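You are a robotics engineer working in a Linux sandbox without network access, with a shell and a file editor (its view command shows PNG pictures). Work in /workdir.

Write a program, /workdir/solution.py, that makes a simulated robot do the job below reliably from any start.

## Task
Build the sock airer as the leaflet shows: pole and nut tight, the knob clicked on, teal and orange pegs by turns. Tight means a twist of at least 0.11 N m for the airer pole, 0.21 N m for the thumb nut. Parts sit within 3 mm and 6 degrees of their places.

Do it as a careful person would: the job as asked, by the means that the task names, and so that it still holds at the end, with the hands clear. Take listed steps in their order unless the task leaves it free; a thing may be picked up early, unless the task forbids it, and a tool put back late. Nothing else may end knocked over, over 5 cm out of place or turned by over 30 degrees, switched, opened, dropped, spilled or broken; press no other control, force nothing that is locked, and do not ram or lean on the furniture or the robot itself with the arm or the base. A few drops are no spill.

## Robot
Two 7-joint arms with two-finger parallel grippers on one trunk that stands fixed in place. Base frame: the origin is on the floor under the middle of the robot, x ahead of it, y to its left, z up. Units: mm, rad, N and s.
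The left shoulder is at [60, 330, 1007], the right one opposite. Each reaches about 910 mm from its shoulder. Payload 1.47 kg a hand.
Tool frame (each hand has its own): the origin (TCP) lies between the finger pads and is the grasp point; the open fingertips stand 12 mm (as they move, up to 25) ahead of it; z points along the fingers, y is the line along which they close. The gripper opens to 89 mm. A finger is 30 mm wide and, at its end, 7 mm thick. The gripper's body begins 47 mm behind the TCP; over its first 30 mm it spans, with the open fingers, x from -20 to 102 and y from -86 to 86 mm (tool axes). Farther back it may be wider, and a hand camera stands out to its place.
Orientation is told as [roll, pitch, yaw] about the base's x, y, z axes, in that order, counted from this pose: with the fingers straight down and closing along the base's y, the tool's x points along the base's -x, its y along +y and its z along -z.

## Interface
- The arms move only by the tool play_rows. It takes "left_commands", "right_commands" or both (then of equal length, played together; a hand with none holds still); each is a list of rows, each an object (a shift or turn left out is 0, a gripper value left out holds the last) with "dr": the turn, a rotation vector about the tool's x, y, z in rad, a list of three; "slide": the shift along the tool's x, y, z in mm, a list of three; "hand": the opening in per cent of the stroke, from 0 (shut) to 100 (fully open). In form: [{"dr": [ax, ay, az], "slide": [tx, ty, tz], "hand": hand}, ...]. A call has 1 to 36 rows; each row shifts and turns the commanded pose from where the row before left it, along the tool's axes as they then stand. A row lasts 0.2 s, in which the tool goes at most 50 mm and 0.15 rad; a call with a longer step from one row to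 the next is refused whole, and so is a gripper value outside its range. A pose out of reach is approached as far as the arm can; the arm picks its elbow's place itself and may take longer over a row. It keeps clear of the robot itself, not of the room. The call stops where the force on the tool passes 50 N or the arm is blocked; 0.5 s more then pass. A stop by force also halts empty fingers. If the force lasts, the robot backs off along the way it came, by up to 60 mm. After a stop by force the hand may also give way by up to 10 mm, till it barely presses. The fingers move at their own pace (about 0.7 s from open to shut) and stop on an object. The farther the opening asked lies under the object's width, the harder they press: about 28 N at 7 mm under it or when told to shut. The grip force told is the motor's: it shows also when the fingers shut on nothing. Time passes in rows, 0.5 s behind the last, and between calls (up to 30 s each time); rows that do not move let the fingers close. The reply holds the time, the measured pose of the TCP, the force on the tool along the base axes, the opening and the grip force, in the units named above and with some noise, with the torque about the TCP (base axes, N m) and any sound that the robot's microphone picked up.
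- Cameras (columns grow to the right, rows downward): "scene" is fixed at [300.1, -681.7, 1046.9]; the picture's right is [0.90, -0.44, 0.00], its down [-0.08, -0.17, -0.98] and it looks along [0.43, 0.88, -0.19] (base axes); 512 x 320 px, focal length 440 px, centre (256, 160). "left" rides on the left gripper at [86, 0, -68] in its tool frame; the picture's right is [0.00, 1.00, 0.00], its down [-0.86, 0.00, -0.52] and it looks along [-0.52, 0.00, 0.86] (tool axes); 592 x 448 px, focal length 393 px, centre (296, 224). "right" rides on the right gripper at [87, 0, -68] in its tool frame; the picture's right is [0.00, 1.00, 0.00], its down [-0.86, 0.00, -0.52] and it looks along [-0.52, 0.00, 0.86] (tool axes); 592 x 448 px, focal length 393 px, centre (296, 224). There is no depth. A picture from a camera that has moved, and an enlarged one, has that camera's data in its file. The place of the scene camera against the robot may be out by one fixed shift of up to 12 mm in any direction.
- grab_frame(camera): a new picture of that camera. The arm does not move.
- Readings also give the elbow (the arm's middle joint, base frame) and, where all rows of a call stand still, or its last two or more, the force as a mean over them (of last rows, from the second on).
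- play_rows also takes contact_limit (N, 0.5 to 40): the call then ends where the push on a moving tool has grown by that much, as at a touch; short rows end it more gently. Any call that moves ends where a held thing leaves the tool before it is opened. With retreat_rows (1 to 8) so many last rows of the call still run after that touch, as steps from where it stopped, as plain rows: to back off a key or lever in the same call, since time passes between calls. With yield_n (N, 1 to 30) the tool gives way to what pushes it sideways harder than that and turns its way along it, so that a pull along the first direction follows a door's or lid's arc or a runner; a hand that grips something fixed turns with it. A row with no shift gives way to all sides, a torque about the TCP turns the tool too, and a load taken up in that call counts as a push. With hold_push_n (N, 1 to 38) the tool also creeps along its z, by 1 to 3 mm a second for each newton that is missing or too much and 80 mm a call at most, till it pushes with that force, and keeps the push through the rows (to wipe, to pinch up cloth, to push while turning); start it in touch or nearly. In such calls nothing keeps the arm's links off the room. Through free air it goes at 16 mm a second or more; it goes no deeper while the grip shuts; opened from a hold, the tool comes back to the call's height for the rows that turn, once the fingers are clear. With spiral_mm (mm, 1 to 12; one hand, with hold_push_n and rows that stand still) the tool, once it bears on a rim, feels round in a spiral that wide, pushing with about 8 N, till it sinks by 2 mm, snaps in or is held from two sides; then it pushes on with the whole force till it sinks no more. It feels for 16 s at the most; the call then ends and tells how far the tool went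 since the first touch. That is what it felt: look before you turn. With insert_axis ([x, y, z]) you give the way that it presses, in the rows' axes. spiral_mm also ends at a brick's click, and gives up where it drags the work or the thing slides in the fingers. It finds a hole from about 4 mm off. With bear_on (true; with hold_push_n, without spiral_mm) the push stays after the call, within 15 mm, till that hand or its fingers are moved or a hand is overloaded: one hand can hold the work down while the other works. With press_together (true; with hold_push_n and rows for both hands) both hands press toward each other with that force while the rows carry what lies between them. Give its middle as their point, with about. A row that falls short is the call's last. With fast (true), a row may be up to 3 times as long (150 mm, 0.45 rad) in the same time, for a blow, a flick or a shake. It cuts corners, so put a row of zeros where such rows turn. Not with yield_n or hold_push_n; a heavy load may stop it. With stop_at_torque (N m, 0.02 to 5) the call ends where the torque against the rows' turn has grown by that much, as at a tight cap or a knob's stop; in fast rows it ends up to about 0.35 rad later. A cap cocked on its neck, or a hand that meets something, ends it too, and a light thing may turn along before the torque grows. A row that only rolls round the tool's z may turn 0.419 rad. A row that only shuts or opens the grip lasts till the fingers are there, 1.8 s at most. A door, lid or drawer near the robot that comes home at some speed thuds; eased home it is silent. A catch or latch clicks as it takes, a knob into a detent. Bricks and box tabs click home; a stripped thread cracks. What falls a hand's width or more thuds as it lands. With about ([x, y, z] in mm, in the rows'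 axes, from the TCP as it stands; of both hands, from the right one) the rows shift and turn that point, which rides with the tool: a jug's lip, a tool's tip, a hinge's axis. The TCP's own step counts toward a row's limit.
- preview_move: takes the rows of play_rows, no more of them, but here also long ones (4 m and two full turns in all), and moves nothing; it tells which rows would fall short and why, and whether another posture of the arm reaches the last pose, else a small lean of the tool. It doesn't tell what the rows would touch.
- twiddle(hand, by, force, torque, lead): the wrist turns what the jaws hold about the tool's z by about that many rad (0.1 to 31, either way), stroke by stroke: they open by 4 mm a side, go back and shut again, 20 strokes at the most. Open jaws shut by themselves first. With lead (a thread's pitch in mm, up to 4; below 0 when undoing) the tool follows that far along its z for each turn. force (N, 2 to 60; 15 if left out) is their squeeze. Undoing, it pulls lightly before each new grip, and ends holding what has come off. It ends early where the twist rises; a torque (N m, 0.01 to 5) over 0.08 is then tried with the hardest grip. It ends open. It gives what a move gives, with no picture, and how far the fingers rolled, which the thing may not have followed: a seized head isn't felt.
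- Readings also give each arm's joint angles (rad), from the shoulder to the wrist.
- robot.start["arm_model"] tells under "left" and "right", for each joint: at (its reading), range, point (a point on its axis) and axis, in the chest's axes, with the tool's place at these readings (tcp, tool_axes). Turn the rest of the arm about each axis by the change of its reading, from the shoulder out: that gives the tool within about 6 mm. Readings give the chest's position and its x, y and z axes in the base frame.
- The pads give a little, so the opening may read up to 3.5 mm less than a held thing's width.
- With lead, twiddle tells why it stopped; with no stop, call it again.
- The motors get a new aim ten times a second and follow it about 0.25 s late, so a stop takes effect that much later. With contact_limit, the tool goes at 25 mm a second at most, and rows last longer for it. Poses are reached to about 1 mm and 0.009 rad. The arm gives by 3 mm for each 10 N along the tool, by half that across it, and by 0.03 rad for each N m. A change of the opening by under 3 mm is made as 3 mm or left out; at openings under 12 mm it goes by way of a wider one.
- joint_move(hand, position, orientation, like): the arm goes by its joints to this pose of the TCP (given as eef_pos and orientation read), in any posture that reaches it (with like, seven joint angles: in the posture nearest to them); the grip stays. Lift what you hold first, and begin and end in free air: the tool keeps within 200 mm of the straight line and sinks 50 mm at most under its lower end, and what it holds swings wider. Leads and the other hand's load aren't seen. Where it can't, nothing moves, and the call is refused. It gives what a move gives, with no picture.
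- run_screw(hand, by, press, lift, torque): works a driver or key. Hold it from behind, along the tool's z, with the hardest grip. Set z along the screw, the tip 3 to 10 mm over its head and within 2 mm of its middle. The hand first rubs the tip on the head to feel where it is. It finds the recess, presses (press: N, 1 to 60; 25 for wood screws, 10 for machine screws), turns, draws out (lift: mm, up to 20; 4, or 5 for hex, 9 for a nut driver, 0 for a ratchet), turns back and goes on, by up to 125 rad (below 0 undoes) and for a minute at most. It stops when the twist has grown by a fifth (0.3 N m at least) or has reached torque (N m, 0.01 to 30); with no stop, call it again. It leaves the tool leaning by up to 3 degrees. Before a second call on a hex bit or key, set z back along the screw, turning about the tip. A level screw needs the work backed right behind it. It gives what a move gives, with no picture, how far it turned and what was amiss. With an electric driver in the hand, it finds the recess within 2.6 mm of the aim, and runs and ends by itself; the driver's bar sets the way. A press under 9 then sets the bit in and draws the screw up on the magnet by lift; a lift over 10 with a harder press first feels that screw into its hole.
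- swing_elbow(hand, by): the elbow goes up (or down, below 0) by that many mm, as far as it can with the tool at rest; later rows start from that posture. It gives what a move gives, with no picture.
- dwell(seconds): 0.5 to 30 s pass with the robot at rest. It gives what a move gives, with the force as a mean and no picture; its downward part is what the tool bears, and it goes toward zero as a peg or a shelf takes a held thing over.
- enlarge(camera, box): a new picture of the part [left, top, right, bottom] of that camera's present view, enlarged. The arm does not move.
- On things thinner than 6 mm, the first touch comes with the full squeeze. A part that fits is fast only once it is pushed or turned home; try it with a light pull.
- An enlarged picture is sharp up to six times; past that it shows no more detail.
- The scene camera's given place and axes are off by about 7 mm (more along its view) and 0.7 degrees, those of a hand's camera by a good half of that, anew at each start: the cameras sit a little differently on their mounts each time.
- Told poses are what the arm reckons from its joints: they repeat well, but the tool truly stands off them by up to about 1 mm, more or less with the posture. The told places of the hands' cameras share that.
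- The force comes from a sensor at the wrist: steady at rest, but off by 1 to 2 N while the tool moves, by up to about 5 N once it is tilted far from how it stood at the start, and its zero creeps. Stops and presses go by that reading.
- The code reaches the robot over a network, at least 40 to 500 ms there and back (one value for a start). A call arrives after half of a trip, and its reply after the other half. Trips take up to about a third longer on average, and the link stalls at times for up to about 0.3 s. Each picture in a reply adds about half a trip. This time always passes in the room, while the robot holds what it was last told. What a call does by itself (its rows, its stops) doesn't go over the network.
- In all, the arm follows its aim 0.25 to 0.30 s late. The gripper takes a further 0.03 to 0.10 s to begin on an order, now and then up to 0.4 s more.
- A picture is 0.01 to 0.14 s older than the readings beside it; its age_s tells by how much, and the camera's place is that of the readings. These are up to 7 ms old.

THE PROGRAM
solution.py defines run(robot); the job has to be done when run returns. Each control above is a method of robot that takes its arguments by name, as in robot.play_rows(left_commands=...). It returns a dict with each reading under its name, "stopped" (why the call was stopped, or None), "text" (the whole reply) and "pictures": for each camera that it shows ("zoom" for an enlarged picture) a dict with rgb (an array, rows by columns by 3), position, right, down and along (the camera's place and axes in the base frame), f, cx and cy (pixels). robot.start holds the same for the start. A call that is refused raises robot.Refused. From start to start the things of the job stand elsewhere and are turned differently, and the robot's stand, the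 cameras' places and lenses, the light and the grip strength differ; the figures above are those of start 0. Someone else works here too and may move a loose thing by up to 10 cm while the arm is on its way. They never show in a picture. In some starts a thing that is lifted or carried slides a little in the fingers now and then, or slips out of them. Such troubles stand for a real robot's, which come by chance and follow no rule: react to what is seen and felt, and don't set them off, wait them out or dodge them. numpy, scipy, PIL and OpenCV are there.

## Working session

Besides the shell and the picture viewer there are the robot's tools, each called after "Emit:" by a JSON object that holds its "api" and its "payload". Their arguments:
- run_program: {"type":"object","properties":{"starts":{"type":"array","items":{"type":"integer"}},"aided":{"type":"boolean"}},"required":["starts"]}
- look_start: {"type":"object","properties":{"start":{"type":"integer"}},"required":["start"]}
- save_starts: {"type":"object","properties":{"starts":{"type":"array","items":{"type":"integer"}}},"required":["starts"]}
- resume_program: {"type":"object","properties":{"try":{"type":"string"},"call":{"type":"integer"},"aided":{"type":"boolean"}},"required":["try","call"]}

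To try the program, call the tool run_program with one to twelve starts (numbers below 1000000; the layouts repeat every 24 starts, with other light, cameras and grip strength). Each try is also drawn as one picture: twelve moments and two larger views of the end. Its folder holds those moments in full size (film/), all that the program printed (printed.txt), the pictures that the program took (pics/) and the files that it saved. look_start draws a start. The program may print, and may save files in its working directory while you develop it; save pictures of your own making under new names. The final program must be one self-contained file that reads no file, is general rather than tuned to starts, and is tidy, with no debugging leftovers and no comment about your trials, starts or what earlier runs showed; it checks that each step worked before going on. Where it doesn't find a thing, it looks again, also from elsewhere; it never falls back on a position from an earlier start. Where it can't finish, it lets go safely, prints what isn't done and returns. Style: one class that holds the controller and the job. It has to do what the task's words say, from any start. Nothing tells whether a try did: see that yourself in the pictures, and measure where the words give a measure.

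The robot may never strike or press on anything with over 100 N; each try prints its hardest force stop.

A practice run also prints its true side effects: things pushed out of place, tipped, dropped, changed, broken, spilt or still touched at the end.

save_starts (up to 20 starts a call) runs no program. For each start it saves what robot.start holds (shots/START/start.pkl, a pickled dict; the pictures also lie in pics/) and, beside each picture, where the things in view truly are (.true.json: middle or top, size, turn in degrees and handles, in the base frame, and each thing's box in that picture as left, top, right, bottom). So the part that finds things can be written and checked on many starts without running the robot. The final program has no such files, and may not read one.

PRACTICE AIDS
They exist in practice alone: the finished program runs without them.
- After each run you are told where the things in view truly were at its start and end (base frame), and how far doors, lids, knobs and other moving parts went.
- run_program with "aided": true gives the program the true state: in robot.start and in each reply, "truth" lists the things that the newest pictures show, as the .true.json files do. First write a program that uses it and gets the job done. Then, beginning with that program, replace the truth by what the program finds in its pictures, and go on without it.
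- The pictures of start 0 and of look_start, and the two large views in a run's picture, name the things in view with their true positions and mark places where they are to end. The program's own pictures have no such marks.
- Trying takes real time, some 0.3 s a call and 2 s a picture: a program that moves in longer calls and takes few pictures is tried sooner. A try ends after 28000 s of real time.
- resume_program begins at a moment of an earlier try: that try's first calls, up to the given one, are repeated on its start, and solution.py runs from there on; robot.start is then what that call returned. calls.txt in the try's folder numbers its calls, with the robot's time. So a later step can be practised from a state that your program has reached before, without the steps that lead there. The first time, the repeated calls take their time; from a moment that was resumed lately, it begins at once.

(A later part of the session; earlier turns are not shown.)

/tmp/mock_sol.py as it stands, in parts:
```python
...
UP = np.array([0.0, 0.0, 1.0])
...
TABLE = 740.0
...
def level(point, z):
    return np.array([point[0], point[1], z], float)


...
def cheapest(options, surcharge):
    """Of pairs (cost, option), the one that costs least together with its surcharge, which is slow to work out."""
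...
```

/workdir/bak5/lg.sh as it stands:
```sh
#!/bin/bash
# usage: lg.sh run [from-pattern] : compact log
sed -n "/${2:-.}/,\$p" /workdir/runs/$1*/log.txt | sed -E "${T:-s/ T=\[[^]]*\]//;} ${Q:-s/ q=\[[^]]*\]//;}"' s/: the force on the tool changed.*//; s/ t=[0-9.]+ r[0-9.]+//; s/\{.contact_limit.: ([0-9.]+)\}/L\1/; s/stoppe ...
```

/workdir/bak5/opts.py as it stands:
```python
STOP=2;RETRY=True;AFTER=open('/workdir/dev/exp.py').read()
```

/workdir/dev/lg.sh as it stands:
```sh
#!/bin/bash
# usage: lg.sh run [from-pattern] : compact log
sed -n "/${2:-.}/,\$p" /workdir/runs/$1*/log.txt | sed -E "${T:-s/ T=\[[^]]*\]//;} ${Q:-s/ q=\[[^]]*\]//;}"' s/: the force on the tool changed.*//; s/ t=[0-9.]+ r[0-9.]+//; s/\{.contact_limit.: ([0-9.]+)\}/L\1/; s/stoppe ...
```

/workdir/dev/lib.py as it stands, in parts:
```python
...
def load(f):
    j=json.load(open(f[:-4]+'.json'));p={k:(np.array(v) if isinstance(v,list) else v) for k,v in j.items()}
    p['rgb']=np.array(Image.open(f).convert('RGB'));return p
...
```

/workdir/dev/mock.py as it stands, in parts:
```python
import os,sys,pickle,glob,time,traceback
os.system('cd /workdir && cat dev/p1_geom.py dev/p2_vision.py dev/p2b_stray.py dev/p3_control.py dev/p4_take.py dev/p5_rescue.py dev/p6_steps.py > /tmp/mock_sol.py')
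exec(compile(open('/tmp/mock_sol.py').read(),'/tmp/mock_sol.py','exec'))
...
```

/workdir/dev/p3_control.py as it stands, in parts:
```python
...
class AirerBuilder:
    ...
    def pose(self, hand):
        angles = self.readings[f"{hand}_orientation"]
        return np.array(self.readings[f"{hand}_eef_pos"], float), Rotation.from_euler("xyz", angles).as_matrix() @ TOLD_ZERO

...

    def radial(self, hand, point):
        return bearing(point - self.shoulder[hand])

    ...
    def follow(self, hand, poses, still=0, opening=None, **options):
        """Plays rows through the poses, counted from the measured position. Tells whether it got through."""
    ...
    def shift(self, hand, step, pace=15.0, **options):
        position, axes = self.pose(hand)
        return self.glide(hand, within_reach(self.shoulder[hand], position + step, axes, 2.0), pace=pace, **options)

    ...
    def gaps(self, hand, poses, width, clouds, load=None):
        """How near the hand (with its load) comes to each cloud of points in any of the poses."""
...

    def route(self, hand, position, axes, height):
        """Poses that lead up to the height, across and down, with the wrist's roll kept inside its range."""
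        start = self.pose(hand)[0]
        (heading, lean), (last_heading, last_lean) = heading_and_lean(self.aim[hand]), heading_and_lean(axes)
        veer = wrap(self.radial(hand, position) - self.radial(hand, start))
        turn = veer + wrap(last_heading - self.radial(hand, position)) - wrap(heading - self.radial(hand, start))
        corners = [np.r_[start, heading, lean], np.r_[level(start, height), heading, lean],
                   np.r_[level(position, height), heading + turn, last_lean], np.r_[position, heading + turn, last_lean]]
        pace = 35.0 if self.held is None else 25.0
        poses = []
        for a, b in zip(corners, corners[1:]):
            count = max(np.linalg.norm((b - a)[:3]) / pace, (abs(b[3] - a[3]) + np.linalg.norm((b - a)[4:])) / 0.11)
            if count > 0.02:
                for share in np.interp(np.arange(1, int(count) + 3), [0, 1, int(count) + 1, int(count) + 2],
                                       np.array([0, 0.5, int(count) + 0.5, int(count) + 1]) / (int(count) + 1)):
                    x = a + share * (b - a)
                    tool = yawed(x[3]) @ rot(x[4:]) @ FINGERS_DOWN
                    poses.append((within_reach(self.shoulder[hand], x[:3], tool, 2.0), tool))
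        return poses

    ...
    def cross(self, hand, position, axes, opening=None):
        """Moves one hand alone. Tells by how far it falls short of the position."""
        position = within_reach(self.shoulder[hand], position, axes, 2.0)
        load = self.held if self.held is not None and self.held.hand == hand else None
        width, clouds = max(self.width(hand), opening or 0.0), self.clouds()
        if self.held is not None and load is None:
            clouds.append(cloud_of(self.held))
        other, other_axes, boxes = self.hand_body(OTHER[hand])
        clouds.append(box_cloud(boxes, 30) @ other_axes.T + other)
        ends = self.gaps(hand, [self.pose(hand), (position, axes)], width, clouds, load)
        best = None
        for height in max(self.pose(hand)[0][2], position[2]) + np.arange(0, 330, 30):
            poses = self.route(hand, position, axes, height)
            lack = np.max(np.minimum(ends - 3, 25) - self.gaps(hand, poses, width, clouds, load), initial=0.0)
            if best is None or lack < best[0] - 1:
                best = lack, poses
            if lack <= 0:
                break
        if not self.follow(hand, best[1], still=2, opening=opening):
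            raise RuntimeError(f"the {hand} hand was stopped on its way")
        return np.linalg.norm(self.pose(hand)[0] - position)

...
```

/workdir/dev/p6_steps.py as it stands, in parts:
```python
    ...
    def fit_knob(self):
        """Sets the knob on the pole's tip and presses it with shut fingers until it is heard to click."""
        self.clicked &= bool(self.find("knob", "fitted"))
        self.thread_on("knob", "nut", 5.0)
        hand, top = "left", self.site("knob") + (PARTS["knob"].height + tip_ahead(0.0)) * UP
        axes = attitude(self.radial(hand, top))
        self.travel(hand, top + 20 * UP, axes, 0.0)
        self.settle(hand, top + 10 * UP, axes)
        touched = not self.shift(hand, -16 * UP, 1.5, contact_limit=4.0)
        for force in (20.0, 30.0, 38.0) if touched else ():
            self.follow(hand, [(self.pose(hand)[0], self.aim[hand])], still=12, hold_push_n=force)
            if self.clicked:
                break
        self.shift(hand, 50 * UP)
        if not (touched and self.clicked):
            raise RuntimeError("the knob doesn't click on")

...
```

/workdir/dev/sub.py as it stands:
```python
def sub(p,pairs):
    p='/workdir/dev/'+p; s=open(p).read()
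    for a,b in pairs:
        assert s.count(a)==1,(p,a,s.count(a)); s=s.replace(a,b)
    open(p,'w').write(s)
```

Emit:
{"api": "resume_program", "payload": {"try": "034_start106", "call": 312}}

```text
start 106: the program ran to its end; ended at 1168 s after 140 calls; force stops 0; side effects: none; picture: runs/040_start106/film.png
truly, at the start (base frame, mm): airer foot middle [711.0, 163.0, 756.0], turned -63.0 degrees; bearing bush middle [796.0, -61.0, 753.0], turned -81.0 degrees; airer hub middle [678.0, -20.0, 752.0], turned -84.0 degrees; airer arm middle [583.0, 402.0, 762.0], turned -58.0 degrees; dolly peg middle [654.0, -116.0, 781.0], turned -90.0 degrees; airer arm middle [619.0, 424.0, 762.0], turned -58.0 degrees; dolly peg middle [653.0, -156.0, 781.0], turned -90.0 degrees; airer arm middle [654.0, 446.0, 762.0], turned -58.0 degrees; dolly peg middle [653.0, -196.0, 781.0], turned -90.0 degrees; airer arm middle [690.0, 468.0, 762.0], turned -58.0 degrees; dolly peg middle [694.0, -116.0, 781.0], turned -90.0 degrees; airer arm middle [726.0, 490.0, 762.0], turned -58.0 degrees; dolly peg middle [693.0, -156.0, 781.0], turned -90.0 degrees; airer arm middle [762.0, 512.0, 762.0], turned -58.0 degrees; dolly peg middle [693.0, -196.0, 781.0], turned -90.0 degrees; clamp disc middle [786.0, 4.0, 753.0], turned -81.0 degrees
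truly, at the end (base frame, mm): airer foot middle [590.0, 223.0, 756.0], turned -58.0 degrees; bearing bush middle [590.0, 223.0, 868.0], turned -87.0 degrees; airer hub middle [590.0, 223.0, 885.0], turned -99.0 degrees; airer arm middle [579.0, 153.0, 894.0], turned -99.0 degrees; dolly peg middle [654.0, -116.0, 781.0], turned -90.0 degrees; airer arm middle [600.0, 292.0, 895.0], turned 81.0 degrees; dolly peg middle [653.0, -156.0, 781.0], turned -90.0 degrees; airer arm middle [644.0, 179.0, 895.0], turned -39.0 degrees; dolly peg middle [653.0, -196.0, 781.0], turned -90.0 degrees; airer arm middle [535.0, 267.0, 895.0], turned 141.0 degrees; dolly peg middle [694.0, -116.0, 781.0], turned -90.0 degrees; airer arm middle [524.0, 197.0, 894.0], turned -159.0 degrees; dolly peg middle [693.0, -156.0, 781.0], turned -90.0 degrees; airer arm middle [655.0, 248.0, 896.0], turned 21.0 degrees; clamp disc middle [589.0, 223.0, 914.0], turned -84.0 degrees; airer pole middle [590.0, 223.0, 851.0], turned -51.0 degrees
/workdir/runs/034_start106/ck_950.4_550.9_-500.0.pkl 0.19660000000004546
hold False [593.1 219.8 988.9] [-2.3, 0.3, 24.6]
rows False [591.8 220.4 988.8] [-2.6, 1.2, 19.8]
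pull [-1.1, -4.9, -6.3, -8.7, -15.1, -15.6, -15.6, -15.6]
hold False [590.3 221.  988.7] [-8.6, 2.1, 25.4]
rows False [590.1 220.5 988.9] [-7.6, 1.0, 20.9]
pull [-4.2, -7.5, -10.7, -14.7, -15.7, -15.7, -15.8, -15.8]
hold False [590.3 220.8 988.9] [-10.2, 1.8, 24.5]
rows False [590.2 220.9 989.1] [-5.7, 1.9, 20.5]
pull [-2.1, -3.6, -4.6, -7.3, -14.6, -15.5, -15.5, -15.4]
real 282 cpu 2
```

```bash
cd /workdir && grep -n "heard" runs/040_start106/log.txt runs/039_start106/log.txt | cut -c1-200; grep -c . runs/040_start106/calls.txt; for r in 040 039 038; do W=130 dev/lg.sh ${r}_start106 | grep -E "FIT.*knob|L6|L4|hold_push" | head -5| tail -4; done;  W=120 dev/lg.sh 039_start106 'L4' | sed -E 's/play_//; s/w=.*//; s/p=\[[^,]*, [^,]*, /z/' | tr '\n' ';' | cut -c1-800
```

```text
runs/040_start106/log.txt:44:#353 t=1017.9 r1.9 play_3 l p=[590.4, 220.6, 1014.6] F=[-0.7, 0.2, 0.6] T=[-0.03, -0.1, 0.0] w=0.0/23 q=[0.1 0.2 0.1 1.6 -0.0 1.3 0.0]   heard: snap
runs/039_start106/log.txt:35:#350 t=1008.8 r3.1 play_4 l p=[591.7, 221.0, 988.7] F=[-2.9, 0.8, 18.1] T=[0.02, -0.07, 0.01] w=0.0/22 q=[0.1 0.2 0.1 1.7 -0.0 1.2 0.0]   heard: snap
452
 FIT #322 knob sup=0.89 at [559.61 226.25 953.82] d=[ 0.68 0.38 -0.38] turn=[ 4.54 13.8 0.49] z=[15.17 -2.87]
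#327 play_10 l p=[587.7, 220.6, 972.1] F=[-0.9, 0.6, 1.9] w=24.0/28 held=[590.23 220.61 935.45] L6.0 
#333 play_11 l p=[590.0, 221.1, 990.1] F=[-1.2, 0.2, 1.6] w=0.0/22 L4.0 stop 10
#334 play_13 l p=[593.1, 219.8, 988.9] F=[-2.3, 0.3, 24.6] w=0.0/22 {'hold_push_n': 25.0} 
 FIT #316 knob sup=0.95 at [528.12 -96.22 740. ] d=[ 0.12 -2.22 0. ] turn=[0. 0. 0.] z=[0. 0.]
 FIT #324 knob sup=0.92 at [559.56 227.38 953.44] d=[ 0.05 0.72 -0.35] turn=[ 2.14 11.98 -0.11] z=[17.85 -3.38]
#329 play_10 l p=[588.3, 220.8, 971.6] F=[-1.3, 0.4, 2.3] w=23.6/28 held=[589.96 220.54 935.66] L6.0 
#336 play_11 l p=[589.9, 220.6, 990.4] F=[-1.0, 0.2, 1.4] w=0.0/22 L4.0 stop 10
 FIT #322 knob sup=0.83 at [560.37 227.43 952.81] d=[ 0.21 0.6 -0.19] turn=[ 3.2 12.6 0.14] z=[15.53 -3.82]
#329 play_10 l p=[588.6, 221.2, 971.8] F=[-1.9, 0.6, 4.0] w=24.0/28 held=[590.5 220.84 935.63] L6.0 
#335 play_11 l p=[590.5, 221.0, 990.3] F=[-1.0, 0.2, 1.4] w=0.0/22 L4.0 stop 10
#336 play_13 l p=[593.0, 220.6, 988.8] F=[-2.3, 0.9, 20.0] w=0.0/22 {'hold_push_n': 20.0} 
```

```bash
cd /workdir && python3 - <<'E'
exec(open('/workdir/dev/sub.py').read())
sub('p6_steps.py',[
('''        """Sets the knob on the pole's tip and presses it with shut fingers until it is heard to click."""''',
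'''        """Sets the knob on the pole's tip and presses it with shut fingers until it is heard to click.

        The arm gives sideways as it pushes, which would tilt the knob, so each step also steers back over it.
        """'''),
('''        touched = not self.shift(hand, -16 * UP, 1.5, contact_limit=4.0)
        for force in (20.0, 30.0, 38.0) if touched else ():
            self.follow(hand, [(self.pose(hand)[0], self.aim[hand])], still=12, hold_push_n=force)
            if self.clicked:
                break
''','''        unloaded = self.push(hand)
        touched = not self.shift(hand, -16 * UP, 1.5, contact_limit=4.0)
        for _ in range(18):
            if not touched or self.clicked or self.push(hand) - unloaded > 38:
                break
            self.shift(hand, level(top - self.pose(hand)[0], -1.5), still=4)
''')])
sub('p3_control.py',[
('''    def radial(self, hand, point):''','''    def push(self, hand):
        return float(self.readings[f"{hand}_contact_force"][2])

    def radial(self, hand, point):'''),
('''    def route(self, hand, position, axes, height):
        """Poses that lead up to the height, across and down, with the wrist's roll kept inside its range."""
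''','''    def route(self, hand, position, axes, stages):
        """Poses that lead through the stages, each a share of the way across and a height. The wrist stays in its range."""
'''),
('''        corners = [np.r_[start, heading, lean], np.r_[level(start, height), heading, lean],
                   np.r_[level(position, height), heading + turn, last_lean], np.r_[position, heading + turn, last_lean]]
''','''        first, last = np.r_[start, heading, lean], np.r_[position, heading + turn, last_lean]
        corners = [first] + [np.where(np.arange(7) == 2, z, first + share * (last - first)) for share, z in stages] + [last]
'''),
('''        ends = self.gaps(hand, [self.pose(hand), (position, axes)], width, clouds, load)
        best = None
        for height in max(self.pose(hand)[0][2], position[2]) + np.arange(0, 330, 30):
            poses = self.route(hand, position, axes, height)
            lack = np.max(np.minimum(ends - 3, 25) - self.gaps(hand, poses, width, clouds, load), initial=0.0)
            if best is None or lack < best[0] - 1:
                best = lack, poses
            if lack <= 0:
                break
        if not self.follow(hand, best[1], still=2, opening=opening):
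''','''        needed = np.minimum(self.gaps(hand, [self.pose(hand), (position, axes)], width, clouds, load) - 3, 25)

        def lack(stages):
            return np.max(needed - self.gaps(hand, self.route(hand, position, axes, stages), width, clouds, load), initial=0.0)

        start = self.pose(hand)[0][2]
        heights = max(start, position[2]) + np.arange(0, 330, 30)
        least, stages = cheapest([(rank / 2, [(0, z), (1, z)]) for rank, z in enumerate(heights)], lack)
        if load is not None and load.ready:
            high, lows = stages[0][1], start + max(TABLE + 45 - load.place[2], 0) + np.arange(0, 120, 30)
            stages = cheapest([(least, stages)] + [
                (least - share * (high - low) / 100 - lack(stages), [(0, low), (share, low), (share, high), (1, high)])
                for share in (0.8, 0.65, 0.5, 0.3) for low in lows[lows < high - 40]], lack)[1]
        if not self.follow(hand, self.route(hand, position, axes, stages), still=2, opening=opening):
''')])
E
grep -E "FIT|MOUNT|PRINT" runs/034_start103/log.txt | sed -n 1,18p | cut -c1-100; for s in 100 104; do grep -E "FIT.*bush|TAKE.*bush|PRINT.*bush" runs/034_start$s/log.txt | cut -c1-110 | head -5; done
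```

```text
   FIT #14 hub sup=1.00 at [670.67  10.73 739.48] d=[ 0.67 -0.27 -0.52] turn=[ -5.15  -5.44 -50.43] 
   FIT #17 hub sup=1.00 at [670.38  10.6  739.23] d=[ 0.38 -0.4  -0.77] turn=[ -4.9   -1.95 -49.36] 
   FIT #20 hub sup=1.00 at [671.51  17.88 741.74] d=[-1.49  0.88  1.74] turn=[  0.73  -3.86 -45.57] 
   FIT #24 hub sup=0.99 at [663.04  12.31 735.98] d=[ 0.54  2.81 -4.02] turn=[-10.06   0.24 -49.38] 
   MOUNT [-4.4   0.11 -0.99] [-3.94 -7.96 12.69] 0.1270293681368247
PRINT Setback while trying to find the parts: the left camera's views of the hub don't agree.
   FIT #71 hub sup=1.00 at [601.84  67.31 738.34] d=[ 0.84 -0.19 -1.66] turn=[ -5.43   3.94 -36.35] 
   FIT #74 hub sup=1.00 at [601.79  68.3  738.68] d=[-0.71 -0.7  -1.32] turn=[ -3.52   5.65 -35.12] 
   FIT #77 hub sup=1.00 at [600.14  63.37 739.23] d=[ 0.64 -1.13 -0.77] turn=[ -6.7   -4.87 -33.45] 
   FIT #81 hub sup=1.00 at [606.36  68.01 740.98] d=[-0.64  0.51  0.98] turn=[  1.65   4.88 -31.56] 
   FIT #84 hub sup=1.00 at [602.66  69.47 739.93] d=[ 0.16  0.47 -0.07] turn=[ -6.62   4.67 -32.95] 
   MOUNT [ 4.36 -3.68 -1.63] [ -4.09 -10.57  -7.34] 0.19319377792831435
   FIT #97 foot sup=0.79 at [732.62 168.88 740.  ] d=[-1.38  0.88  0.  ] turn=[0. 0. 0.] z=[0. 0.]
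   FIT #110 pole sup=0.95 at [ 795.49 -104.14  748.  ] d=[-0.51  1.86  0.  ] turn=[0. 0. 0.] z=[0. 0
   FIT #118 pole sup=0.90 at [536.51 126.96 779.84] d=[-0.35  0.48 -0.76] turn=[ 1.11 -0.12  0.55] z
   FIT #119 foot sup=0.89 at [612.07 199.97 740.  ] d=[-0.06  0.02  0.  ] turn=[0. 0. 0.] z=[0. 0.]
   FIT #129 pole sup=0.89 at [612.68 199.28 761.5 ] d=[ 0.61 -0.69  0.  ] turn=[0. 0. 0.] z=[0. 0.]
   FIT #152 bush sup=1.00 at [789.9  -39.38 748.  ] d=[-2.1   0.62  0.  ] turn=[0. 0. 0.] z=[0. 0.]
   TAKE right bush loose [ 826. -126.  748.] 0.75
   FIT #113 bush sup=0.96 at [ 823.71 -126.43  748.  ] d=[-2.29 -0.43  0.  ] turn=[0. 0. 0.] z=[0. 0.]
PRINT Setback while trying to fit the bush: the fingers missed the bush.
   TAKE right bush loose [ 824. -156.  748.] 0.6
   FIT #136 bush sup=0.95 at [ 822.03 -156.35  748.  ] d=[-1.97 -0.35  0.  ] turn=[0. 0. 0.] z=[0. 0.]
   TAKE right bush loose [850. -38. 748.] 0.75
   FIT #111 bush sup=1.00 at [850.57 -38.73 748.  ] d=[ 0.57 -0.73  0.  ] turn=[0. 0. 0.] z=[0. 0.]
PRINT Setback while trying to fit the bush: the fingers met something at the bush.
   TAKE right bush loose [858. -68. 748.] 0.75
   FIT #132 bush sup=1.00 at [857.84 -68.24 748.  ] d=[-0.16 -0.24  0.  ] turn=[0. 0. 0.] z=[0. 0.]
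```

```bash
cd /workdir && ls && wc -l dev/p*.py && cat dev/build.sh && cat dev/opts.py && cat dev/p1_geom.py
```

```text
bak4
bak5
bak6
dev
pics
runs
shots
solution.py
start0
   162 dev/p1_geom.py
   461 dev/p2_vision.py
   167 dev/p2b_stray.py
   398 dev/p3_control.py
   209 dev/p4_take.py
   213 dev/p5_rescue.py
   275 dev/p6_steps.py
   140 dev/p9_dev.py
  2025 total
#!/bin/bash
cd /workdir
cat dev/p1_geom.py dev/p2_vision.py dev/p2b_stray.py dev/p3_control.py dev/p4_take.py dev/p5_rescue.py dev/p6_steps.py > solution.py
if [ "$1" != final ]; then cat dev/p9_dev.py >> solution.py; fi
python3 -c "import ast;ast.parse(open('/workdir/solution.py').read())"
STOP=8;RETRY=True;DROPS={}
AFTER='''
hand='left'
def grab():
    axes=attitude(d.radial(hand,d.site('knob'))); position=d.site('knob')+(8+tip_ahead(24.4))*UP
    d.travel(hand,position+35*UP,axes,40.); d.settle(hand,position+25*UP,axes); d.shift(hand,-25*UP,3.,contact_limit=5.); d.grip(hand,0.)
def press(tag):
    d.clicked=False
    top=d.site('knob')+(PARTS['knob'].height+tip_ahead(0.))*UP; axes=attitude(d.radial(hand,top))
    d.travel(hand,top+20*UP,axes,0.); d.settle(hand,top+10*UP,axes); d.shift(hand,-16*UP,1.5,contact_limit=4.)
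    if tag=='rows':
        for k in range(14):
            d.shift(hand,-1.*UP,still=2)
            if d.clicked or d.readings[hand+'_contact_force'][2]>36: break
    else: d.follow(hand,[(d.pose(hand)[0],d.aim[hand])],still=12,hold_push_n=25.)
    print(tag,d.clicked,d.pose(hand)[0],d.readings[hand+'_contact_force']); d.shift(hand,40*UP)
d.thread_on('knob','nut',5.)
for tag in ('hold','rows','hold','rows','hold','rows'):
    if tag=='hold' or not d.clicked: press(tag)
    if tag=='rows':
        grab(); F=[]
        for k in range(8): d.shift(hand,1.5*UP,still=2); F.append(d.readings[hand+'_contact_force'][2])
        print('pull',F)
        d.shift(hand,-14*UP,1.5,contact_limit=5.); d.let_go(hand,40.)
'''
"""Builds the sock airer: foot, pole, bush, hub, six arms, disc, nut, knob and six pegs."""
from collections import Counter
from contextlib import suppress
from itertools import product
from types import SimpleNamespace

import cv2
import numpy as np
from scipy.ndimage import gaussian_filter1d
from scipy.spatial.transform import Rotation

UP = np.array([0.0, 0.0, 1.0])
UPRIGHT = np.eye(3)
HANDS = ("left", "right")
OTHER = {"left": "right", "right": "left"}
TABLE = 740.0

# The arm: shoulder to wrist when stretched, and where the wrist lies from the TCP.
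ARM_SPAN, WRIST_BACK, WRIST_ASIDE = 649.0, 247.0, 76.0
PLAIN_POSTURE = [0.0, 0.0, 0.0, 1.5, 0.0, 1.0, 0.0]
STROKE = 88.8
LOOK_DOWN = 0.544  # with the tool leaning by this, its camera looks straight down
FINGERS_DOWN = np.diag([1.0, -1.0, -1.0])
TOLD_ZERO = np.diag([-1.0, 1.0, -1.0])


# ---------------------------------------------------------------- geometry

def rot(vector):
    return Rotation.from_rotvec(np.asarray(vector, float)).as_matrix()


def rotvec(matrix):
    return Rotation.from_matrix(matrix).as_rotvec()


def yawed(angle):
    return rot(np.multiply.outer(angle, UP))


def unit(vector):
    vector = np.asarray(vector, float)
    return vector / (np.linalg.norm(vector, axis=-1, keepdims=True) + 1e-12)


def toward(angle):
    return np.array([np.cos(angle), np.sin(angle), 0.0])


def bearing(vector):
    return float(np.arctan2(vector[1], vector[0]))


def wrap(angle, period=2 * np.pi):
    return (angle + period / 2) % period - period / 2


def level(point, z):
    return np.array([point[0], point[1], z], float)


def apart(a, b):
    """Distance seen from above."""
    return float(np.hypot(a[0] - b[0], a[1] - b[1]))


def swing(a, b):
    """The shortest turn, as a rotation vector, that takes direction a to direction b."""
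    axis = np.cross(a, b)
    return unit(axis) * np.arctan2(np.linalg.norm(axis), np.dot(a, b))


def attitude(heading, lean=0.0, lean_to=None):
    """Tool axes: fingers down, camera toward heading, then leaning so that the fingers point toward lean_to."""
    lean_to = heading if lean_to is None else lean_to
    return rot(-lean * toward(lean_to + np.pi / 2)) @ yawed(heading) @ FINGERS_DOWN


def heading_and_lean(axes):
    """The heading of tool axes, and their lean as a rotation vector counted from that heading."""
    lean = swing(-UP, axes[:, 2])
    heading = bearing((rot(-lean) @ axes)[:, 0])
    return heading, yawed(-heading) @ lean


def wrist_point(shoulder, position, axes):
    behind = position - WRIST_BACK * axes[:, 2]
    aside = shoulder - behind
    return behind + WRIST_ASIDE * unit(aside - (aside @ axes[:, 2]) * axes[:, 2])


def forearm_gaps(points, shoulder, position, axes):
    """Each point's distance from the wrist and forearm, with the elbow straight ahead of the shoulder or swung out."""
    gaps = []
    for anchor in (shoulder, shoulder + [130, 170 * np.sign(shoulder[1]), 150]):
        wrist = wrist_point(anchor, position, axes)
        along = np.clip((points - wrist) @ unit(anchor - wrist), 0, 400)
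        gaps.append(np.linalg.norm(points - wrist - np.outer(along, unit(anchor - wrist)), axis=1)
                    - np.interp(along, [0, 150], [58, 75]))
    return np.minimum(*gaps)


def spare_reach(shoulder, position, axes):
    return ARM_SPAN - np.linalg.norm(wrist_point(shoulder, position, axes) - shoulder)


def within_reach(shoulder, position, axes, spare=5.0):
    """The position, drawn toward the shoulder as far as the arm needs."""
    while spare_reach(shoulder, position, axes) < spare and apart(position, shoulder) > 300:
        position = position + 2.0 * toward(bearing(shoulder - position))
    return position


def tip_ahead(width):
    """How far the fingertips stand ahead of the TCP at that opening."""
    return np.sqrt(55.0 ** 2 - (width / 2 - 8.9) ** 2) - 29.5


def gripper_boxes(width):
    """The hand with its camera and wrist, as boxes in the tool's axes."""
    tip = tip_ahead(width)
    fingers = [[(-half, half), sorted((side * width / 2, side * (width / 2 + thick))), (tip - end, tip - start)]
               for side in (-1, 1)
               for half, thick, start, end in ((15.5, 7, 0, 12), (15.5, 13, 12, 42), (16, 24, 42, 58), (20, 48, 58, 95))]
    body = [[(-21, 29), (-51, 51), (-80, -44)], [(-38, 38), (-51, 51), (-152, -80)], [(-57, -32), (-18, 18), (-122, -81)],
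            [(72, 114), (-22, 22), (-108, -60)], [(37, 82), (-10, 10), (-135, -92)], [(-40, 40), (-40, 40), (-290, -152)]]
    return np.array(fingers + body, float)


def box_cloud(boxes, step):
    """Points all through the boxes."""
    grids = [np.meshgrid(*(np.linspace(a, b, int(np.ceil((b - a) / step)) + 1) for a, b in box)) for box in boxes]
    return np.vstack([np.stack(grid, -1).reshape(-1, 3) for grid in grids])


def box_gaps(points, origin, axes, boxes):
    """Each point's distance from the nearest of the boxes."""
    local = ((points - origin) @ axes)[:, None]
    outside = np.maximum(np.maximum(boxes[..., 0] - local, local - boxes[..., 1]), 0)
    return np.sqrt(np.einsum("pbk,pbk->pb", outside, outside).min(axis=1))


def lowest(origin, axes, boxes):
    return origin[2] + np.min(boxes * axes[2][:, None], axis=2).sum(axis=1).min()


def screened(eye, points, origin, axes, boxes):
    """Which points the boxes hide from the eye."""
    start, way = (eye - origin) @ axes, ((points - eye) @ axes)[:, None, :, None]
    cuts = (boxes - start[:, None]) / np.where(np.abs(way) < 1e-9, 1e-9, way)
    enter, leave = cuts.min(axis=3).max(axis=2), cuts.max(axis=3).min(axis=2)
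    return np.any((enter < leave) & (enter < 0.995) & (leave > 0), axis=1)


def cheapest(options, surcharge):
    """Of pairs (cost, option), the one that costs least together with its surcharge, which is slow to work out."""
    best = np.inf, None
    for cost, option in sorted(options, key=lambda pair: pair[0]):
        if cost >= best[0]:
            break
        best = min(best, (cost + surcharge(option), option), key=lambda pair: pair[0])
    return best
```

```bash
cd /workdir && cat dev/p3_control.py
```

```text
# ---------------------------------------------------------------- the controller and the job

def new_thing(kind, place, axes, state="loose"):
    """state: loose (upright, as laid out), stray (lying anyhow), held or fitted.

    A held thing also has its hand, its width, its offset and turn in the tool's axes, the place it came from
    (home), and whether the hand holds it as it has to for fitting it (ready).
    """
    return SimpleNamespace(kind=kind, place=np.array(place, float), axes=axes, state=state)


def cloud_of(thing):
    return PARTS[thing.kind].shell @ thing.axes.T + thing.place


def eye_of(arm):
    return arm.place + ARM_LENGTH * arm.axes[:, 0]


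def supports_under(things):
    """The pieces of the rack, the block and the tray, each with points on its top, placed by the parts on them."""
    pieces = []
    for kinds, boxes in SUPPORTS.items():
        group = [thing for kind in kinds for thing in things if thing.kind == kind and thing.state == "loose"]
        if len(group) > 2:
            centre = np.mean([thing.place for thing in group], axis=0)
            row = np.linalg.svd([thing.place - centre for thing in group])[2][0]
            ahead = -group[0].axes[:, 1] if "arm" in kinds else group[0].place - centre
            axes = yawed(bearing(row * np.sign(row @ ahead)))
            pieces += [SimpleNamespace(body=(centre, axes, np.array([(x, y, z)], float)), colour="wood" if z[1] >= 0 else None,
                                       cloud=box_cloud([(x, y, (z[1], z[1]))], 8) @ axes.T + centre) for x, y, z in boxes]
    return pieces


class AirerBuilder:
    """Drives both arms through the leaflet's steps. A step that goes wrong raises RuntimeError and is tried anew."""

    def __init__(self, robot):
        self.robot = robot
        self.readings = dict(robot.start)
        chest = np.array(self.readings["chest position"], float)
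        self.shoulder = {hand: chest + robot.start["arm_model"][hand]["point"][1] for hand in HANDS}
        self.aim = {hand: self.pose(hand)[1] for hand in HANDS}
        self.camera = {hand: self.camera_on_tool(hand) for hand in HANDS}
        self.mount = {hand: np.zeros(6) for hand in HANDS}
        self.gain = dict.fromkeys(HANDS, 1.0)
        self.things, self.supports = [], []
        self.held = None
        self.misses, self.last_seen, self.setbacks = Counter(), {}, 0
        self.clicked = self.retreating = False

    # ------------------------------------------------------------ readings

    def call(self, control, **arguments):
        reply = getattr(self.robot, control)(**arguments)
        self.readings.update(reply)
        self.clicked |= "snap" in reply["text"] or "click" in reply["text"]
        if self.held is not None:
            position, axes = self.pose(self.held.hand)
            self.held.place, self.held.axes = position + axes @ self.held.offset, axes @ self.held.turn
            if self.width(self.held.hand) < self.held.width - 3.0:
                lost, self.held = self.held, None
                raise self.missed(lost, f"the {lost.kind} slipped out of the fingers", 2)
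        if "leant on" in reply["text"] and not self.retreating:
            raise RuntimeError("an arm brushed against something")
        return reply

    def forget(self, thing, misses):
        """From two misses on, parts of a kind that turn up at new places are looked at closely: they may lie anyhow."""
        self.things = [other for other in self.things if other is not thing]
        self.misses[thing.kind] += misses
        self.last_seen[thing.kind] = thing.place

    def missed(self, thing, why, misses=1):
        self.forget(thing, misses)
        return RuntimeError(why)

    def pose(self, hand):
        angles = self.readings[f"{hand}_orientation"]
        return np.array(self.readings[f"{hand}_eef_pos"], float), Rotation.from_euler("xyz", angles).as_matrix() @ TOLD_ZERO

    def width(self, hand):
        return float(self.readings[f"{hand}_grip_width"])

    def push(self, hand):
        return float(self.readings[f"{hand}_contact_force"][2])

    def radial(self, hand, point):
        return bearing(point - self.shoulder[hand])

    def spare(self, hand, position, axes):
        return spare_reach(self.shoulder[hand], position, axes)

    def find(self, kind, state):
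        return [thing for thing in self.things if thing.kind == kind and thing.state == state]

    # ------------------------------------------------------------ moving

    def follow(self, hand, poses, still=0, opening=None, **options):
        """Plays rows through the poses, counted from the measured position. Tells whether it got through."""
        position = self.pose(hand)[0]
        for start in range(0, len(poses), 32):
            rows, aim = [], self.aim[hand]
            for next_position, next_axes in poses[start:start + 32]:
                slide, turn = np.round(aim.T @ (next_position - position), 1), np.round(rotvec(aim.T @ next_axes), 3)
                rows.append({"slide": slide.tolist(), "dr": turn.tolist()})
                position, aim = position + aim @ slide, aim @ rot(turn)
            if opening is not None:
                rows[0]["hand"] = min(100.0, 100 * opening / STROKE)
            self.aim[hand] = aim
            reply = self.call("play_rows", **{f"{hand}_commands": rows + [{"slide": [0, 0, 0]}] * still}, **options)
            if np.linalg.norm(rotvec(aim.T @ self.pose(hand)[1])) > 0.016:
                self.aim[hand] = self.pose(hand)[1]
            if reply["stopped"]:
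                return False
        return True

    def glide(self, hand, position, axes=None, pace=20.0, **options):
        """A straight move of pace mm a row."""
        start, aim = self.pose(hand)[0], self.aim[hand]
        turn = np.zeros(3) if axes is None else rotvec(axes @ aim.T)
        count = int(max(np.linalg.norm(position - start) / pace, np.linalg.norm(turn) / 0.08)) + 1
        shares = np.arange(1, count + 1) / count
        return self.follow(hand, [(start + s * (position - start), rot(s * turn) @ aim) for s in shares], **options)

    def shift(self, hand, step, pace=15.0, **options):
        position, axes = self.pose(hand)
        return self.glide(hand, within_reach(self.shoulder[hand], position + step, axes, 2.0), pace=pace, **options)

    def settle(self, hand, position, axes, point=np.zeros(3), tolerance=0.6):
        """Goes to a pose in free air, and corrects until a point given in the tool's axes is over its place."""
        self.glide(hand, position, axes, still=2)
        for _ in range(3):
            reached, reached_axes = self.pose(hand)
            error = position + axes @ point - reached - reached_axes @ point
            if np.hypot(*error[:2]) < tolerance and abs(error[2]) < 0.9:
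                return
            self.shift(hand, error, still=2)
        if np.linalg.norm(error) > 2.5:
            raise RuntimeError(f"the {hand} hand doesn't reach its place")

    def grip(self, hand, opening):
        self.call("play_rows", **{f"{hand}_commands": [{"hand": min(100.0, 100 * opening / STROKE)}]})

    def clouds(self, without=None):
        things = [cloud_of(thing) for thing in self.things if thing.state != "held" and thing is not without]
        return things + [support.cloud for support in self.supports]

    def bodies(self, without=None):
        """What is known to be there, each as a colour that it may be mistaken by, and (origin, axes, boxes)."""
        things = [(PARTS[t.kind].colour, (t.place, t.axes, PARTS[t.kind].boxes)) for t in self.things if t is not without]
        return things + [(support.colour, support.body) for support in self.supports]

    def hand_body(self, hand):
        return *self.pose(hand), gripper_boxes(self.width(hand))

    def gaps(self, hand, poses, width, clouds, load=None):
        """How near the hand (with its load) comes to each cloud of points in any of the poses."""
        gaps = np.full(len(clouds), 99.0)
        if not clouds:
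            return gaps
        points, firsts = np.vstack(clouds), np.cumsum([0] + [len(cloud) for cloud in clouds[:-1]])
        boxes = gripper_boxes(width)
        for position, axes in poses:
            bodies = [(position, axes, boxes)]
            if load is not None:
                bodies.append((position + axes @ load.offset, axes @ load.turn, PARTS[load.kind].boxes))
            near = (points[:, 2] > min(lowest(*body) for body in bodies) - 30) & (
                np.linalg.norm(points - position + 100 * axes[:, 2], axis=1) < 300)
            distances = forearm_gaps(points, self.shoulder[hand], position, axes)
            distances[near] = np.min([distances[near]] + [box_gaps(points[near], *body) for body in bodies], 0)
            gaps = np.minimum(gaps, np.minimum.reduceat(distances, firsts))
        return gaps

    def route(self, hand, position, axes, stages):
        """Poses that lead through the stages, each a share of the way across and a height. The wrist stays in its range."""
        start = self.pose(hand)[0]
        (heading, lean), (last_heading, last_lean) = heading_and_lean(self.aim[hand]), heading_and_lean(axes)
        veer = wrap(self.radial(hand, position) - self.radial(hand, start))
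        turn = veer + wrap(last_heading - self.radial(hand, position)) - wrap(heading - self.radial(hand, start))
        first, last = np.r_[start, heading, lean], np.r_[position, heading + turn, last_lean]
        corners = [first] + [np.where(np.arange(7) == 2, z, first + share * (last - first)) for share, z in stages] + [last]
        pace = 35.0 if self.held is None else 25.0
        poses = []
        for a, b in zip(corners, corners[1:]):
            count = max(np.linalg.norm((b - a)[:3]) / pace, (abs(b[3] - a[3]) + np.linalg.norm((b - a)[4:])) / 0.11)
            if count > 0.02:
                for share in np.interp(np.arange(1, int(count) + 3), [0, 1, int(count) + 1, int(count) + 2],
                                       np.array([0, 0.5, int(count) + 0.5, int(count) + 1]) / (int(count) + 1)):
                    x = a + share * (b - a)
                    tool = yawed(x[3]) @ rot(x[4:]) @ FINGERS_DOWN
                    poses.append((within_reach(self.shoulder[hand], x[:3], tool, 2.0), tool))
        return poses

    def travel(self, hand, position, axes, opening=None):
        """Takes the hand to a pose over the lowest route that clears everything; the other hand makes room first."""
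        if self.held is None or self.held.hand == hand:
            self.park(OTHER[hand])
        short = self.cross(hand, position, axes, opening)
        if short > 10 or self.wound(hand) > (1.3 if self.held is None else 2.4):
            self.park(hand)
            self.cross(hand, position, axes, opening)

    def cross(self, hand, position, axes, opening=None):
        """Moves one hand alone. Tells by how far it falls short of the position."""
        position = within_reach(self.shoulder[hand], position, axes, 2.0)
        load = self.held if self.held is not None and self.held.hand == hand else None
        width, clouds = max(self.width(hand), opening or 0.0), self.clouds()
        if self.held is not None and load is None:
            clouds.append(cloud_of(self.held))
        other, other_axes, boxes = self.hand_body(OTHER[hand])
        clouds.append(box_cloud(boxes, 30) @ other_axes.T + other)
        needed = np.minimum(self.gaps(hand, [self.pose(hand), (position, axes)], width, clouds, load) - 3, 25)

        def lack(stages):
            return np.max(needed - self.gaps(hand, self.route(hand, position, axes, stages), width, clouds, load), initial=0.0)

        start = self.pose(hand)[0][2]
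        heights = max(start, position[2]) + np.arange(0, 330, 30)
        least, stages = cheapest([(rank / 2, [(0, z), (1, z)]) for rank, z in enumerate(heights)], lack)
        if load is not None and load.ready:
            high, lows = stages[0][1], start + max(TABLE + 45 - load.place[2], 0) + np.arange(0, 120, 30)
            stages = cheapest([(least, stages)] + [
                (least - share * (high - low) / 100 - lack(stages), [(0, low), (share, low), (share, high), (1, high)])
                for share in (0.8, 0.65, 0.5, 0.3) for low in lows[lows < high - 40]], lack)[1]
        if not self.follow(hand, self.route(hand, position, axes, stages), still=2, opening=opening):
            raise RuntimeError(f"the {hand} hand was stopped on its way")
        return np.linalg.norm(self.pose(hand)[0] - position)

    def parking(self, hand):
        side = np.sign(self.shoulder[hand][1])
        return np.array([540.0, 30 + 530 * side, 1080.0]), attitude(0.4 * side, 0.1)

    def wound(self, hand):
        """How far the upper arm or the forearm has rolled out of the plain posture."""
        angles = self.readings[f"{hand}_joint angles"]
        return max(abs(angles[2]), abs(angles[4]) / 1.5)

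    def park(self, hand):
        if np.linalg.norm(self.pose(hand)[0] - self.parking(hand)[0]) > 40:
            self.cross(hand, *self.parking(hand))
            if self.wound(hand) > 0.6:
                self.unwind(hand)

    def unwind(self, hand):
        """Parks the arm in its plain posture, with the camera on the far side of the hand."""
        position, axes = self.parking(hand)
        for lift in (0, 15, 30):
            with suppress(self.robot.Refused):
                self.call("joint_move", hand=hand, position=(position + lift * UP).tolist(), like=PLAIN_POSTURE,
                          orientation=Rotation.from_matrix(axes @ TOLD_ZERO).as_euler("xyz").tolist())
                self.aim[hand] = axes
                return

    # ------------------------------------------------------------ looking

    def camera_on_tool(self, hand):
        view, (position, axes) = make_view(self.robot.start["pictures"][hand], np.zeros(6)), self.pose(hand)
        return SimpleNamespace(position=axes.T @ (view.position - position), axes=axes.T @ view.axes, focal=view.focal,
                               centre=view.centre, size=np.array(view.image.shape[1::-1], float))

    def look(self, hand, centre=None, radius=None):
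        """A picture from the hand's camera, enlarged to what lies within radius of centre where these are given."""
        told, mount, (position, axes, boxes) = self.camera[hand], self.mount[hand], self.hand_body(hand)
        if centre is None:
            picture = self.call("grab_frame", camera=hand)["pictures"][hand]
            self.gain[hand] = exposure(make_view(picture, mount))
            return make_view(picture, mount, (position, axes, boxes[:9]), self.gain[hand])
        camera = SimpleNamespace(position=position + axes @ (told.position + told.axes @ mount[:3]),
                                 axes=axes @ told.axes @ rot(mount[3:]), focal=told.focal, centre=told.centre)
        half = told.size / 2 * np.clip(2 * radius / abs(pixel_size(camera, centre)) / told.size[1], 1 / 6, 1)
        middle = np.clip(project(camera, centre), half, told.size - half)
        box = [int(round(value)) for value in np.r_[middle - half, middle + half]]
        picture = self.call("enlarge", camera=hand, box=box)["pictures"]["zoom"]
        return make_view(picture, mount, (position, axes, boxes[:9]), self.gain[hand])

    def measure(self, hand, thing, focus, radius, search, spread, frame=UPRIGHT, pivot=None):
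        """Looks closely at a thing's point focus, and fits the thing's pose to that picture."""
        view = self.look(hand, thing.place + thing.axes @ focus, radius)
        bodies = [body for _, body in self.bodies(thing) if apart(body[0], thing.place) < 200]
        return fit([view], thing.kind, thing.place, thing.axes, search, spread, frame, pivot, bodies)

    def sight(self, hand, thing, search=8.0, focus=None, radius=None):
        """Corrects the place of a thing that stands upright. Tells whether it was seen."""
        part = PARTS[thing.kind]
        if focus is None:
            focus = np.array([48.0, 0, ARM_HEIGHT]) if thing.kind == "arm" else 0.7 * part.height * UP
            radius = search + (62.0 if thing.kind == "arm" else part.radius + 0.15 * part.height + 3)
        turn = {"arm": 0.08, "hub": 0.5}.get(thing.kind, 0.0)
        give = 2.0 if (thing.kind, thing.state) == ("arm", "fitted") else 0.0
        found = self.measure(hand, thing, focus, radius, [search, search, 0, 0, 0, turn], [20, 20, give, 0, 0, 2 * turn],
                             pivot=thing.place + thing.axes @ focus)
        if found.support >= 0.5:
            thing.place, thing.axes = level(found.place, thing.place[2]), found.axes
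        return found.support >= 0.5

    def sight_held(self):
        """Measures how the held thing lies in the fingers; it may have slid or swung between the pads."""
        thing, part = self.held, PARTS[self.held.kind]
        position, axes = self.pose(thing.hand)
        focus, radius = {"arm": ([12.0, 0, 20], 32.0), "pole": (160.0 * UP, 24.0)}.get(
            thing.kind, (0.7 * part.height * UP, part.radius + 0.15 * part.height + 3))
        for slack in (1.0, 3.0):
            found = self.measure(thing.hand, thing, np.array(focus), radius + 5 * (slack - 1),
                                 slack * np.array([4, 1 / slack, 4, 0, 0.1, 0]), slack * np.array([3, 1, 3, 0.01, 0.05, 0]),
                                 axes, position + (tip_ahead(part.width) - 6) * axes[:, 2])
            if found.support >= (0.72 if thing.kind == "pole" else 0.5):
                thing.place, thing.axes = found.place, found.axes
                thing.offset, thing.turn = axes.T @ (found.place - position), axes.T @ found.axes
                return True
        return False

    def view_from(self, hand, eye, axes):
        """A wide picture with the camera near eye; after each setback it stands a little elsewhere."""
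        aside = 20.0 * toward(2.4 * self.setbacks) * (self.setbacks > 0)
        self.travel(hand, eye + aside - axes @ self.camera[hand].position, axes, STROKE)
        return self.look(hand)

    def survey(self):
        """Finds all loose parts, from further viewpoints too while any is missing."""
        viewpoints = [("left", (620, 130, 1150), -0.3, LOOK_DOWN), ("left", (640, 380, 1160), 0.0, LOOK_DOWN),
                      ("right", (650, -50, 1160), 0.2, 0.6), ("right", (690, -170, 1090), 0.3, 0.9)]
        further = [("right", (660, -200, 1120), 0.0, LOOK_DOWN), ("right", (560, -40, 1100), 0.5, 0.8),
                   ("left", (700, 480, 1090), 0.1, LOOK_DOWN), ("left", (700, 220, 1140), -0.2, 0.8)]
        views, hits, known = [], [], [thing for thing in self.things if thing.state == "loose"]
        for count, (hand, eye, heading, lean) in enumerate(viewpoints + further, 1):
            views.append(self.view_from(hand, eye, attitude(heading, lean)))
            hits += [(kind, *hit) for kind, part in PARTS.items() if self.wanted(kind)
                     for hit in spot(views[-1], kind, level((690, 130), part.rest), (260, 540))
                     if not self.behind_airer(views[-1], part.paint @ yawed(hit[2]).T + hit[1])]
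            if count >= len(viewpoints):
                leads = self.take_stock(hits, known)
                if not any(map(self.missing, PARTS)):
                    return
        for kind in PARTS if all(mount.any() for mount in self.mount.values()) else ():
            self.search(kind, views, [(middle, axes) for other, middle, axes in leads if other == kind])

    def behind_airer(self, view, points):
        hidden = [screened(view.position, points, t.place, t.axes, PARTS[t.kind].boxes) for t in self.things if t.state == "fitted"]
        return np.any(hidden, axis=0).mean() > 0.5

    def wanted(self, kind):
        return PARTS[kind].count - len(self.find(kind, "fitted")) - len(self.find(kind, "held"))

    def missing(self, kind):
        return PARTS[kind].count > sum(thing.kind == kind for thing in self.things)

    def take_stock(self, hits, known):
        """Replaces the loose things by the best supported hits that don't overlap. Gives the hits that are in doubt."""
        self.things = [thing for thing in self.things if thing.state in ("fitted", "held")]
        weighed, leads = [], []
        for kind, score, place, yaw in hits:
            agreeing = sum(hit[1] for hit in hits if hit[0] == kind and apart(hit[2], place) < 12) - score
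            weighed.append((score + 0.15 * agreeing, new_thing(kind, place, yawed(yaw))))
        for weight, thing in sorted(weighed, key=lambda pair: -pair[0]):
            middle = thing.place + thing.axes @ PARTS[thing.kind].paint.mean(0)
            under = {other.state for other in self.things if np.min(np.linalg.norm(cloud_of(other) - middle, axis=1)) < 16}
            if weight > 0.62 and "loose" not in under and self.missing(thing.kind):
                unmoved = any(old.kind == thing.kind and apart(old.place, thing.place) < 7 for old in known)
                if not under and (unmoved or self.misses[thing.kind] < 2 or thing.kind == "foot"):
                    self.things.append(thing)
                else:
                    leads.append((thing.kind, thing.place + thing.axes @ middle_of(thing.kind), thing.axes))
        return leads

    def loose(self, kind):
        """The parts of that kind that are still to be taken."""
        if not self.find(kind, "loose") + self.find(kind, "stray"):
            raise RuntimeError(f"no loose {kind} is to be seen")
        return self.find(kind, "loose") + self.find(kind, "stray")

    def calibrate(self, hand):
        """Finds how the hand's camera truly sits, from views of the hub from several sides."""
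        hub = self.loose("hub")[0]
        top, radial = hub.place + HUB_HEIGHT * UP, self.radial(hand, hub.place)
        self.mount[hand] = np.zeros(6)
        sightings = []
        for distance, roll, lean, aside in ((190, 0, 0.7, 0), (110, 0, 0.5, 0), (110, 1.5, 0.5, 0), (110, -1.5, 0.5, 0),
                                            (85, -0.3, 0.35, 0.4)):
            axes = attitude(radial + roll, lean, radial + aside)
            position = top - distance * axes[:, 2]
            while self.gaps(hand, [(position, axes)], STROKE, self.clouds()).min() < 25:
                position = position - 10 * axes[:, 2]
            self.travel(hand, position, axes, STROKE)
            self.call("dwell", seconds=0.6)
            view = self.look(hand, top, 52.0)
            hits = spot(view, "hub", hub.place, 30, 1.5, 0.3)
            if hits:
                found = fit([view], "hub", hits[0][1], yawed(hits[0][2]), [2, 2, 16, 0, 0, 0], [9, 9, 30, 0.02, 0.02, 0.2],
                            np.c_[view.axes[:, 0], np.cross(unit(view.position - top), view.axes[:, 0]),
                                  unit(view.position - top)], hits[0][1] + HUB_HEIGHT * UP)
                sightings += [found] if found.support > 0.7 else []
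        mount, misfit = fit_mount(sightings) if len(sightings) >= 4 else (None, np.inf)
        if misfit > 0.5:
            raise RuntimeError(f"the {hand} camera's views of the hub don't agree")
        self.mount[hand] = mount
```

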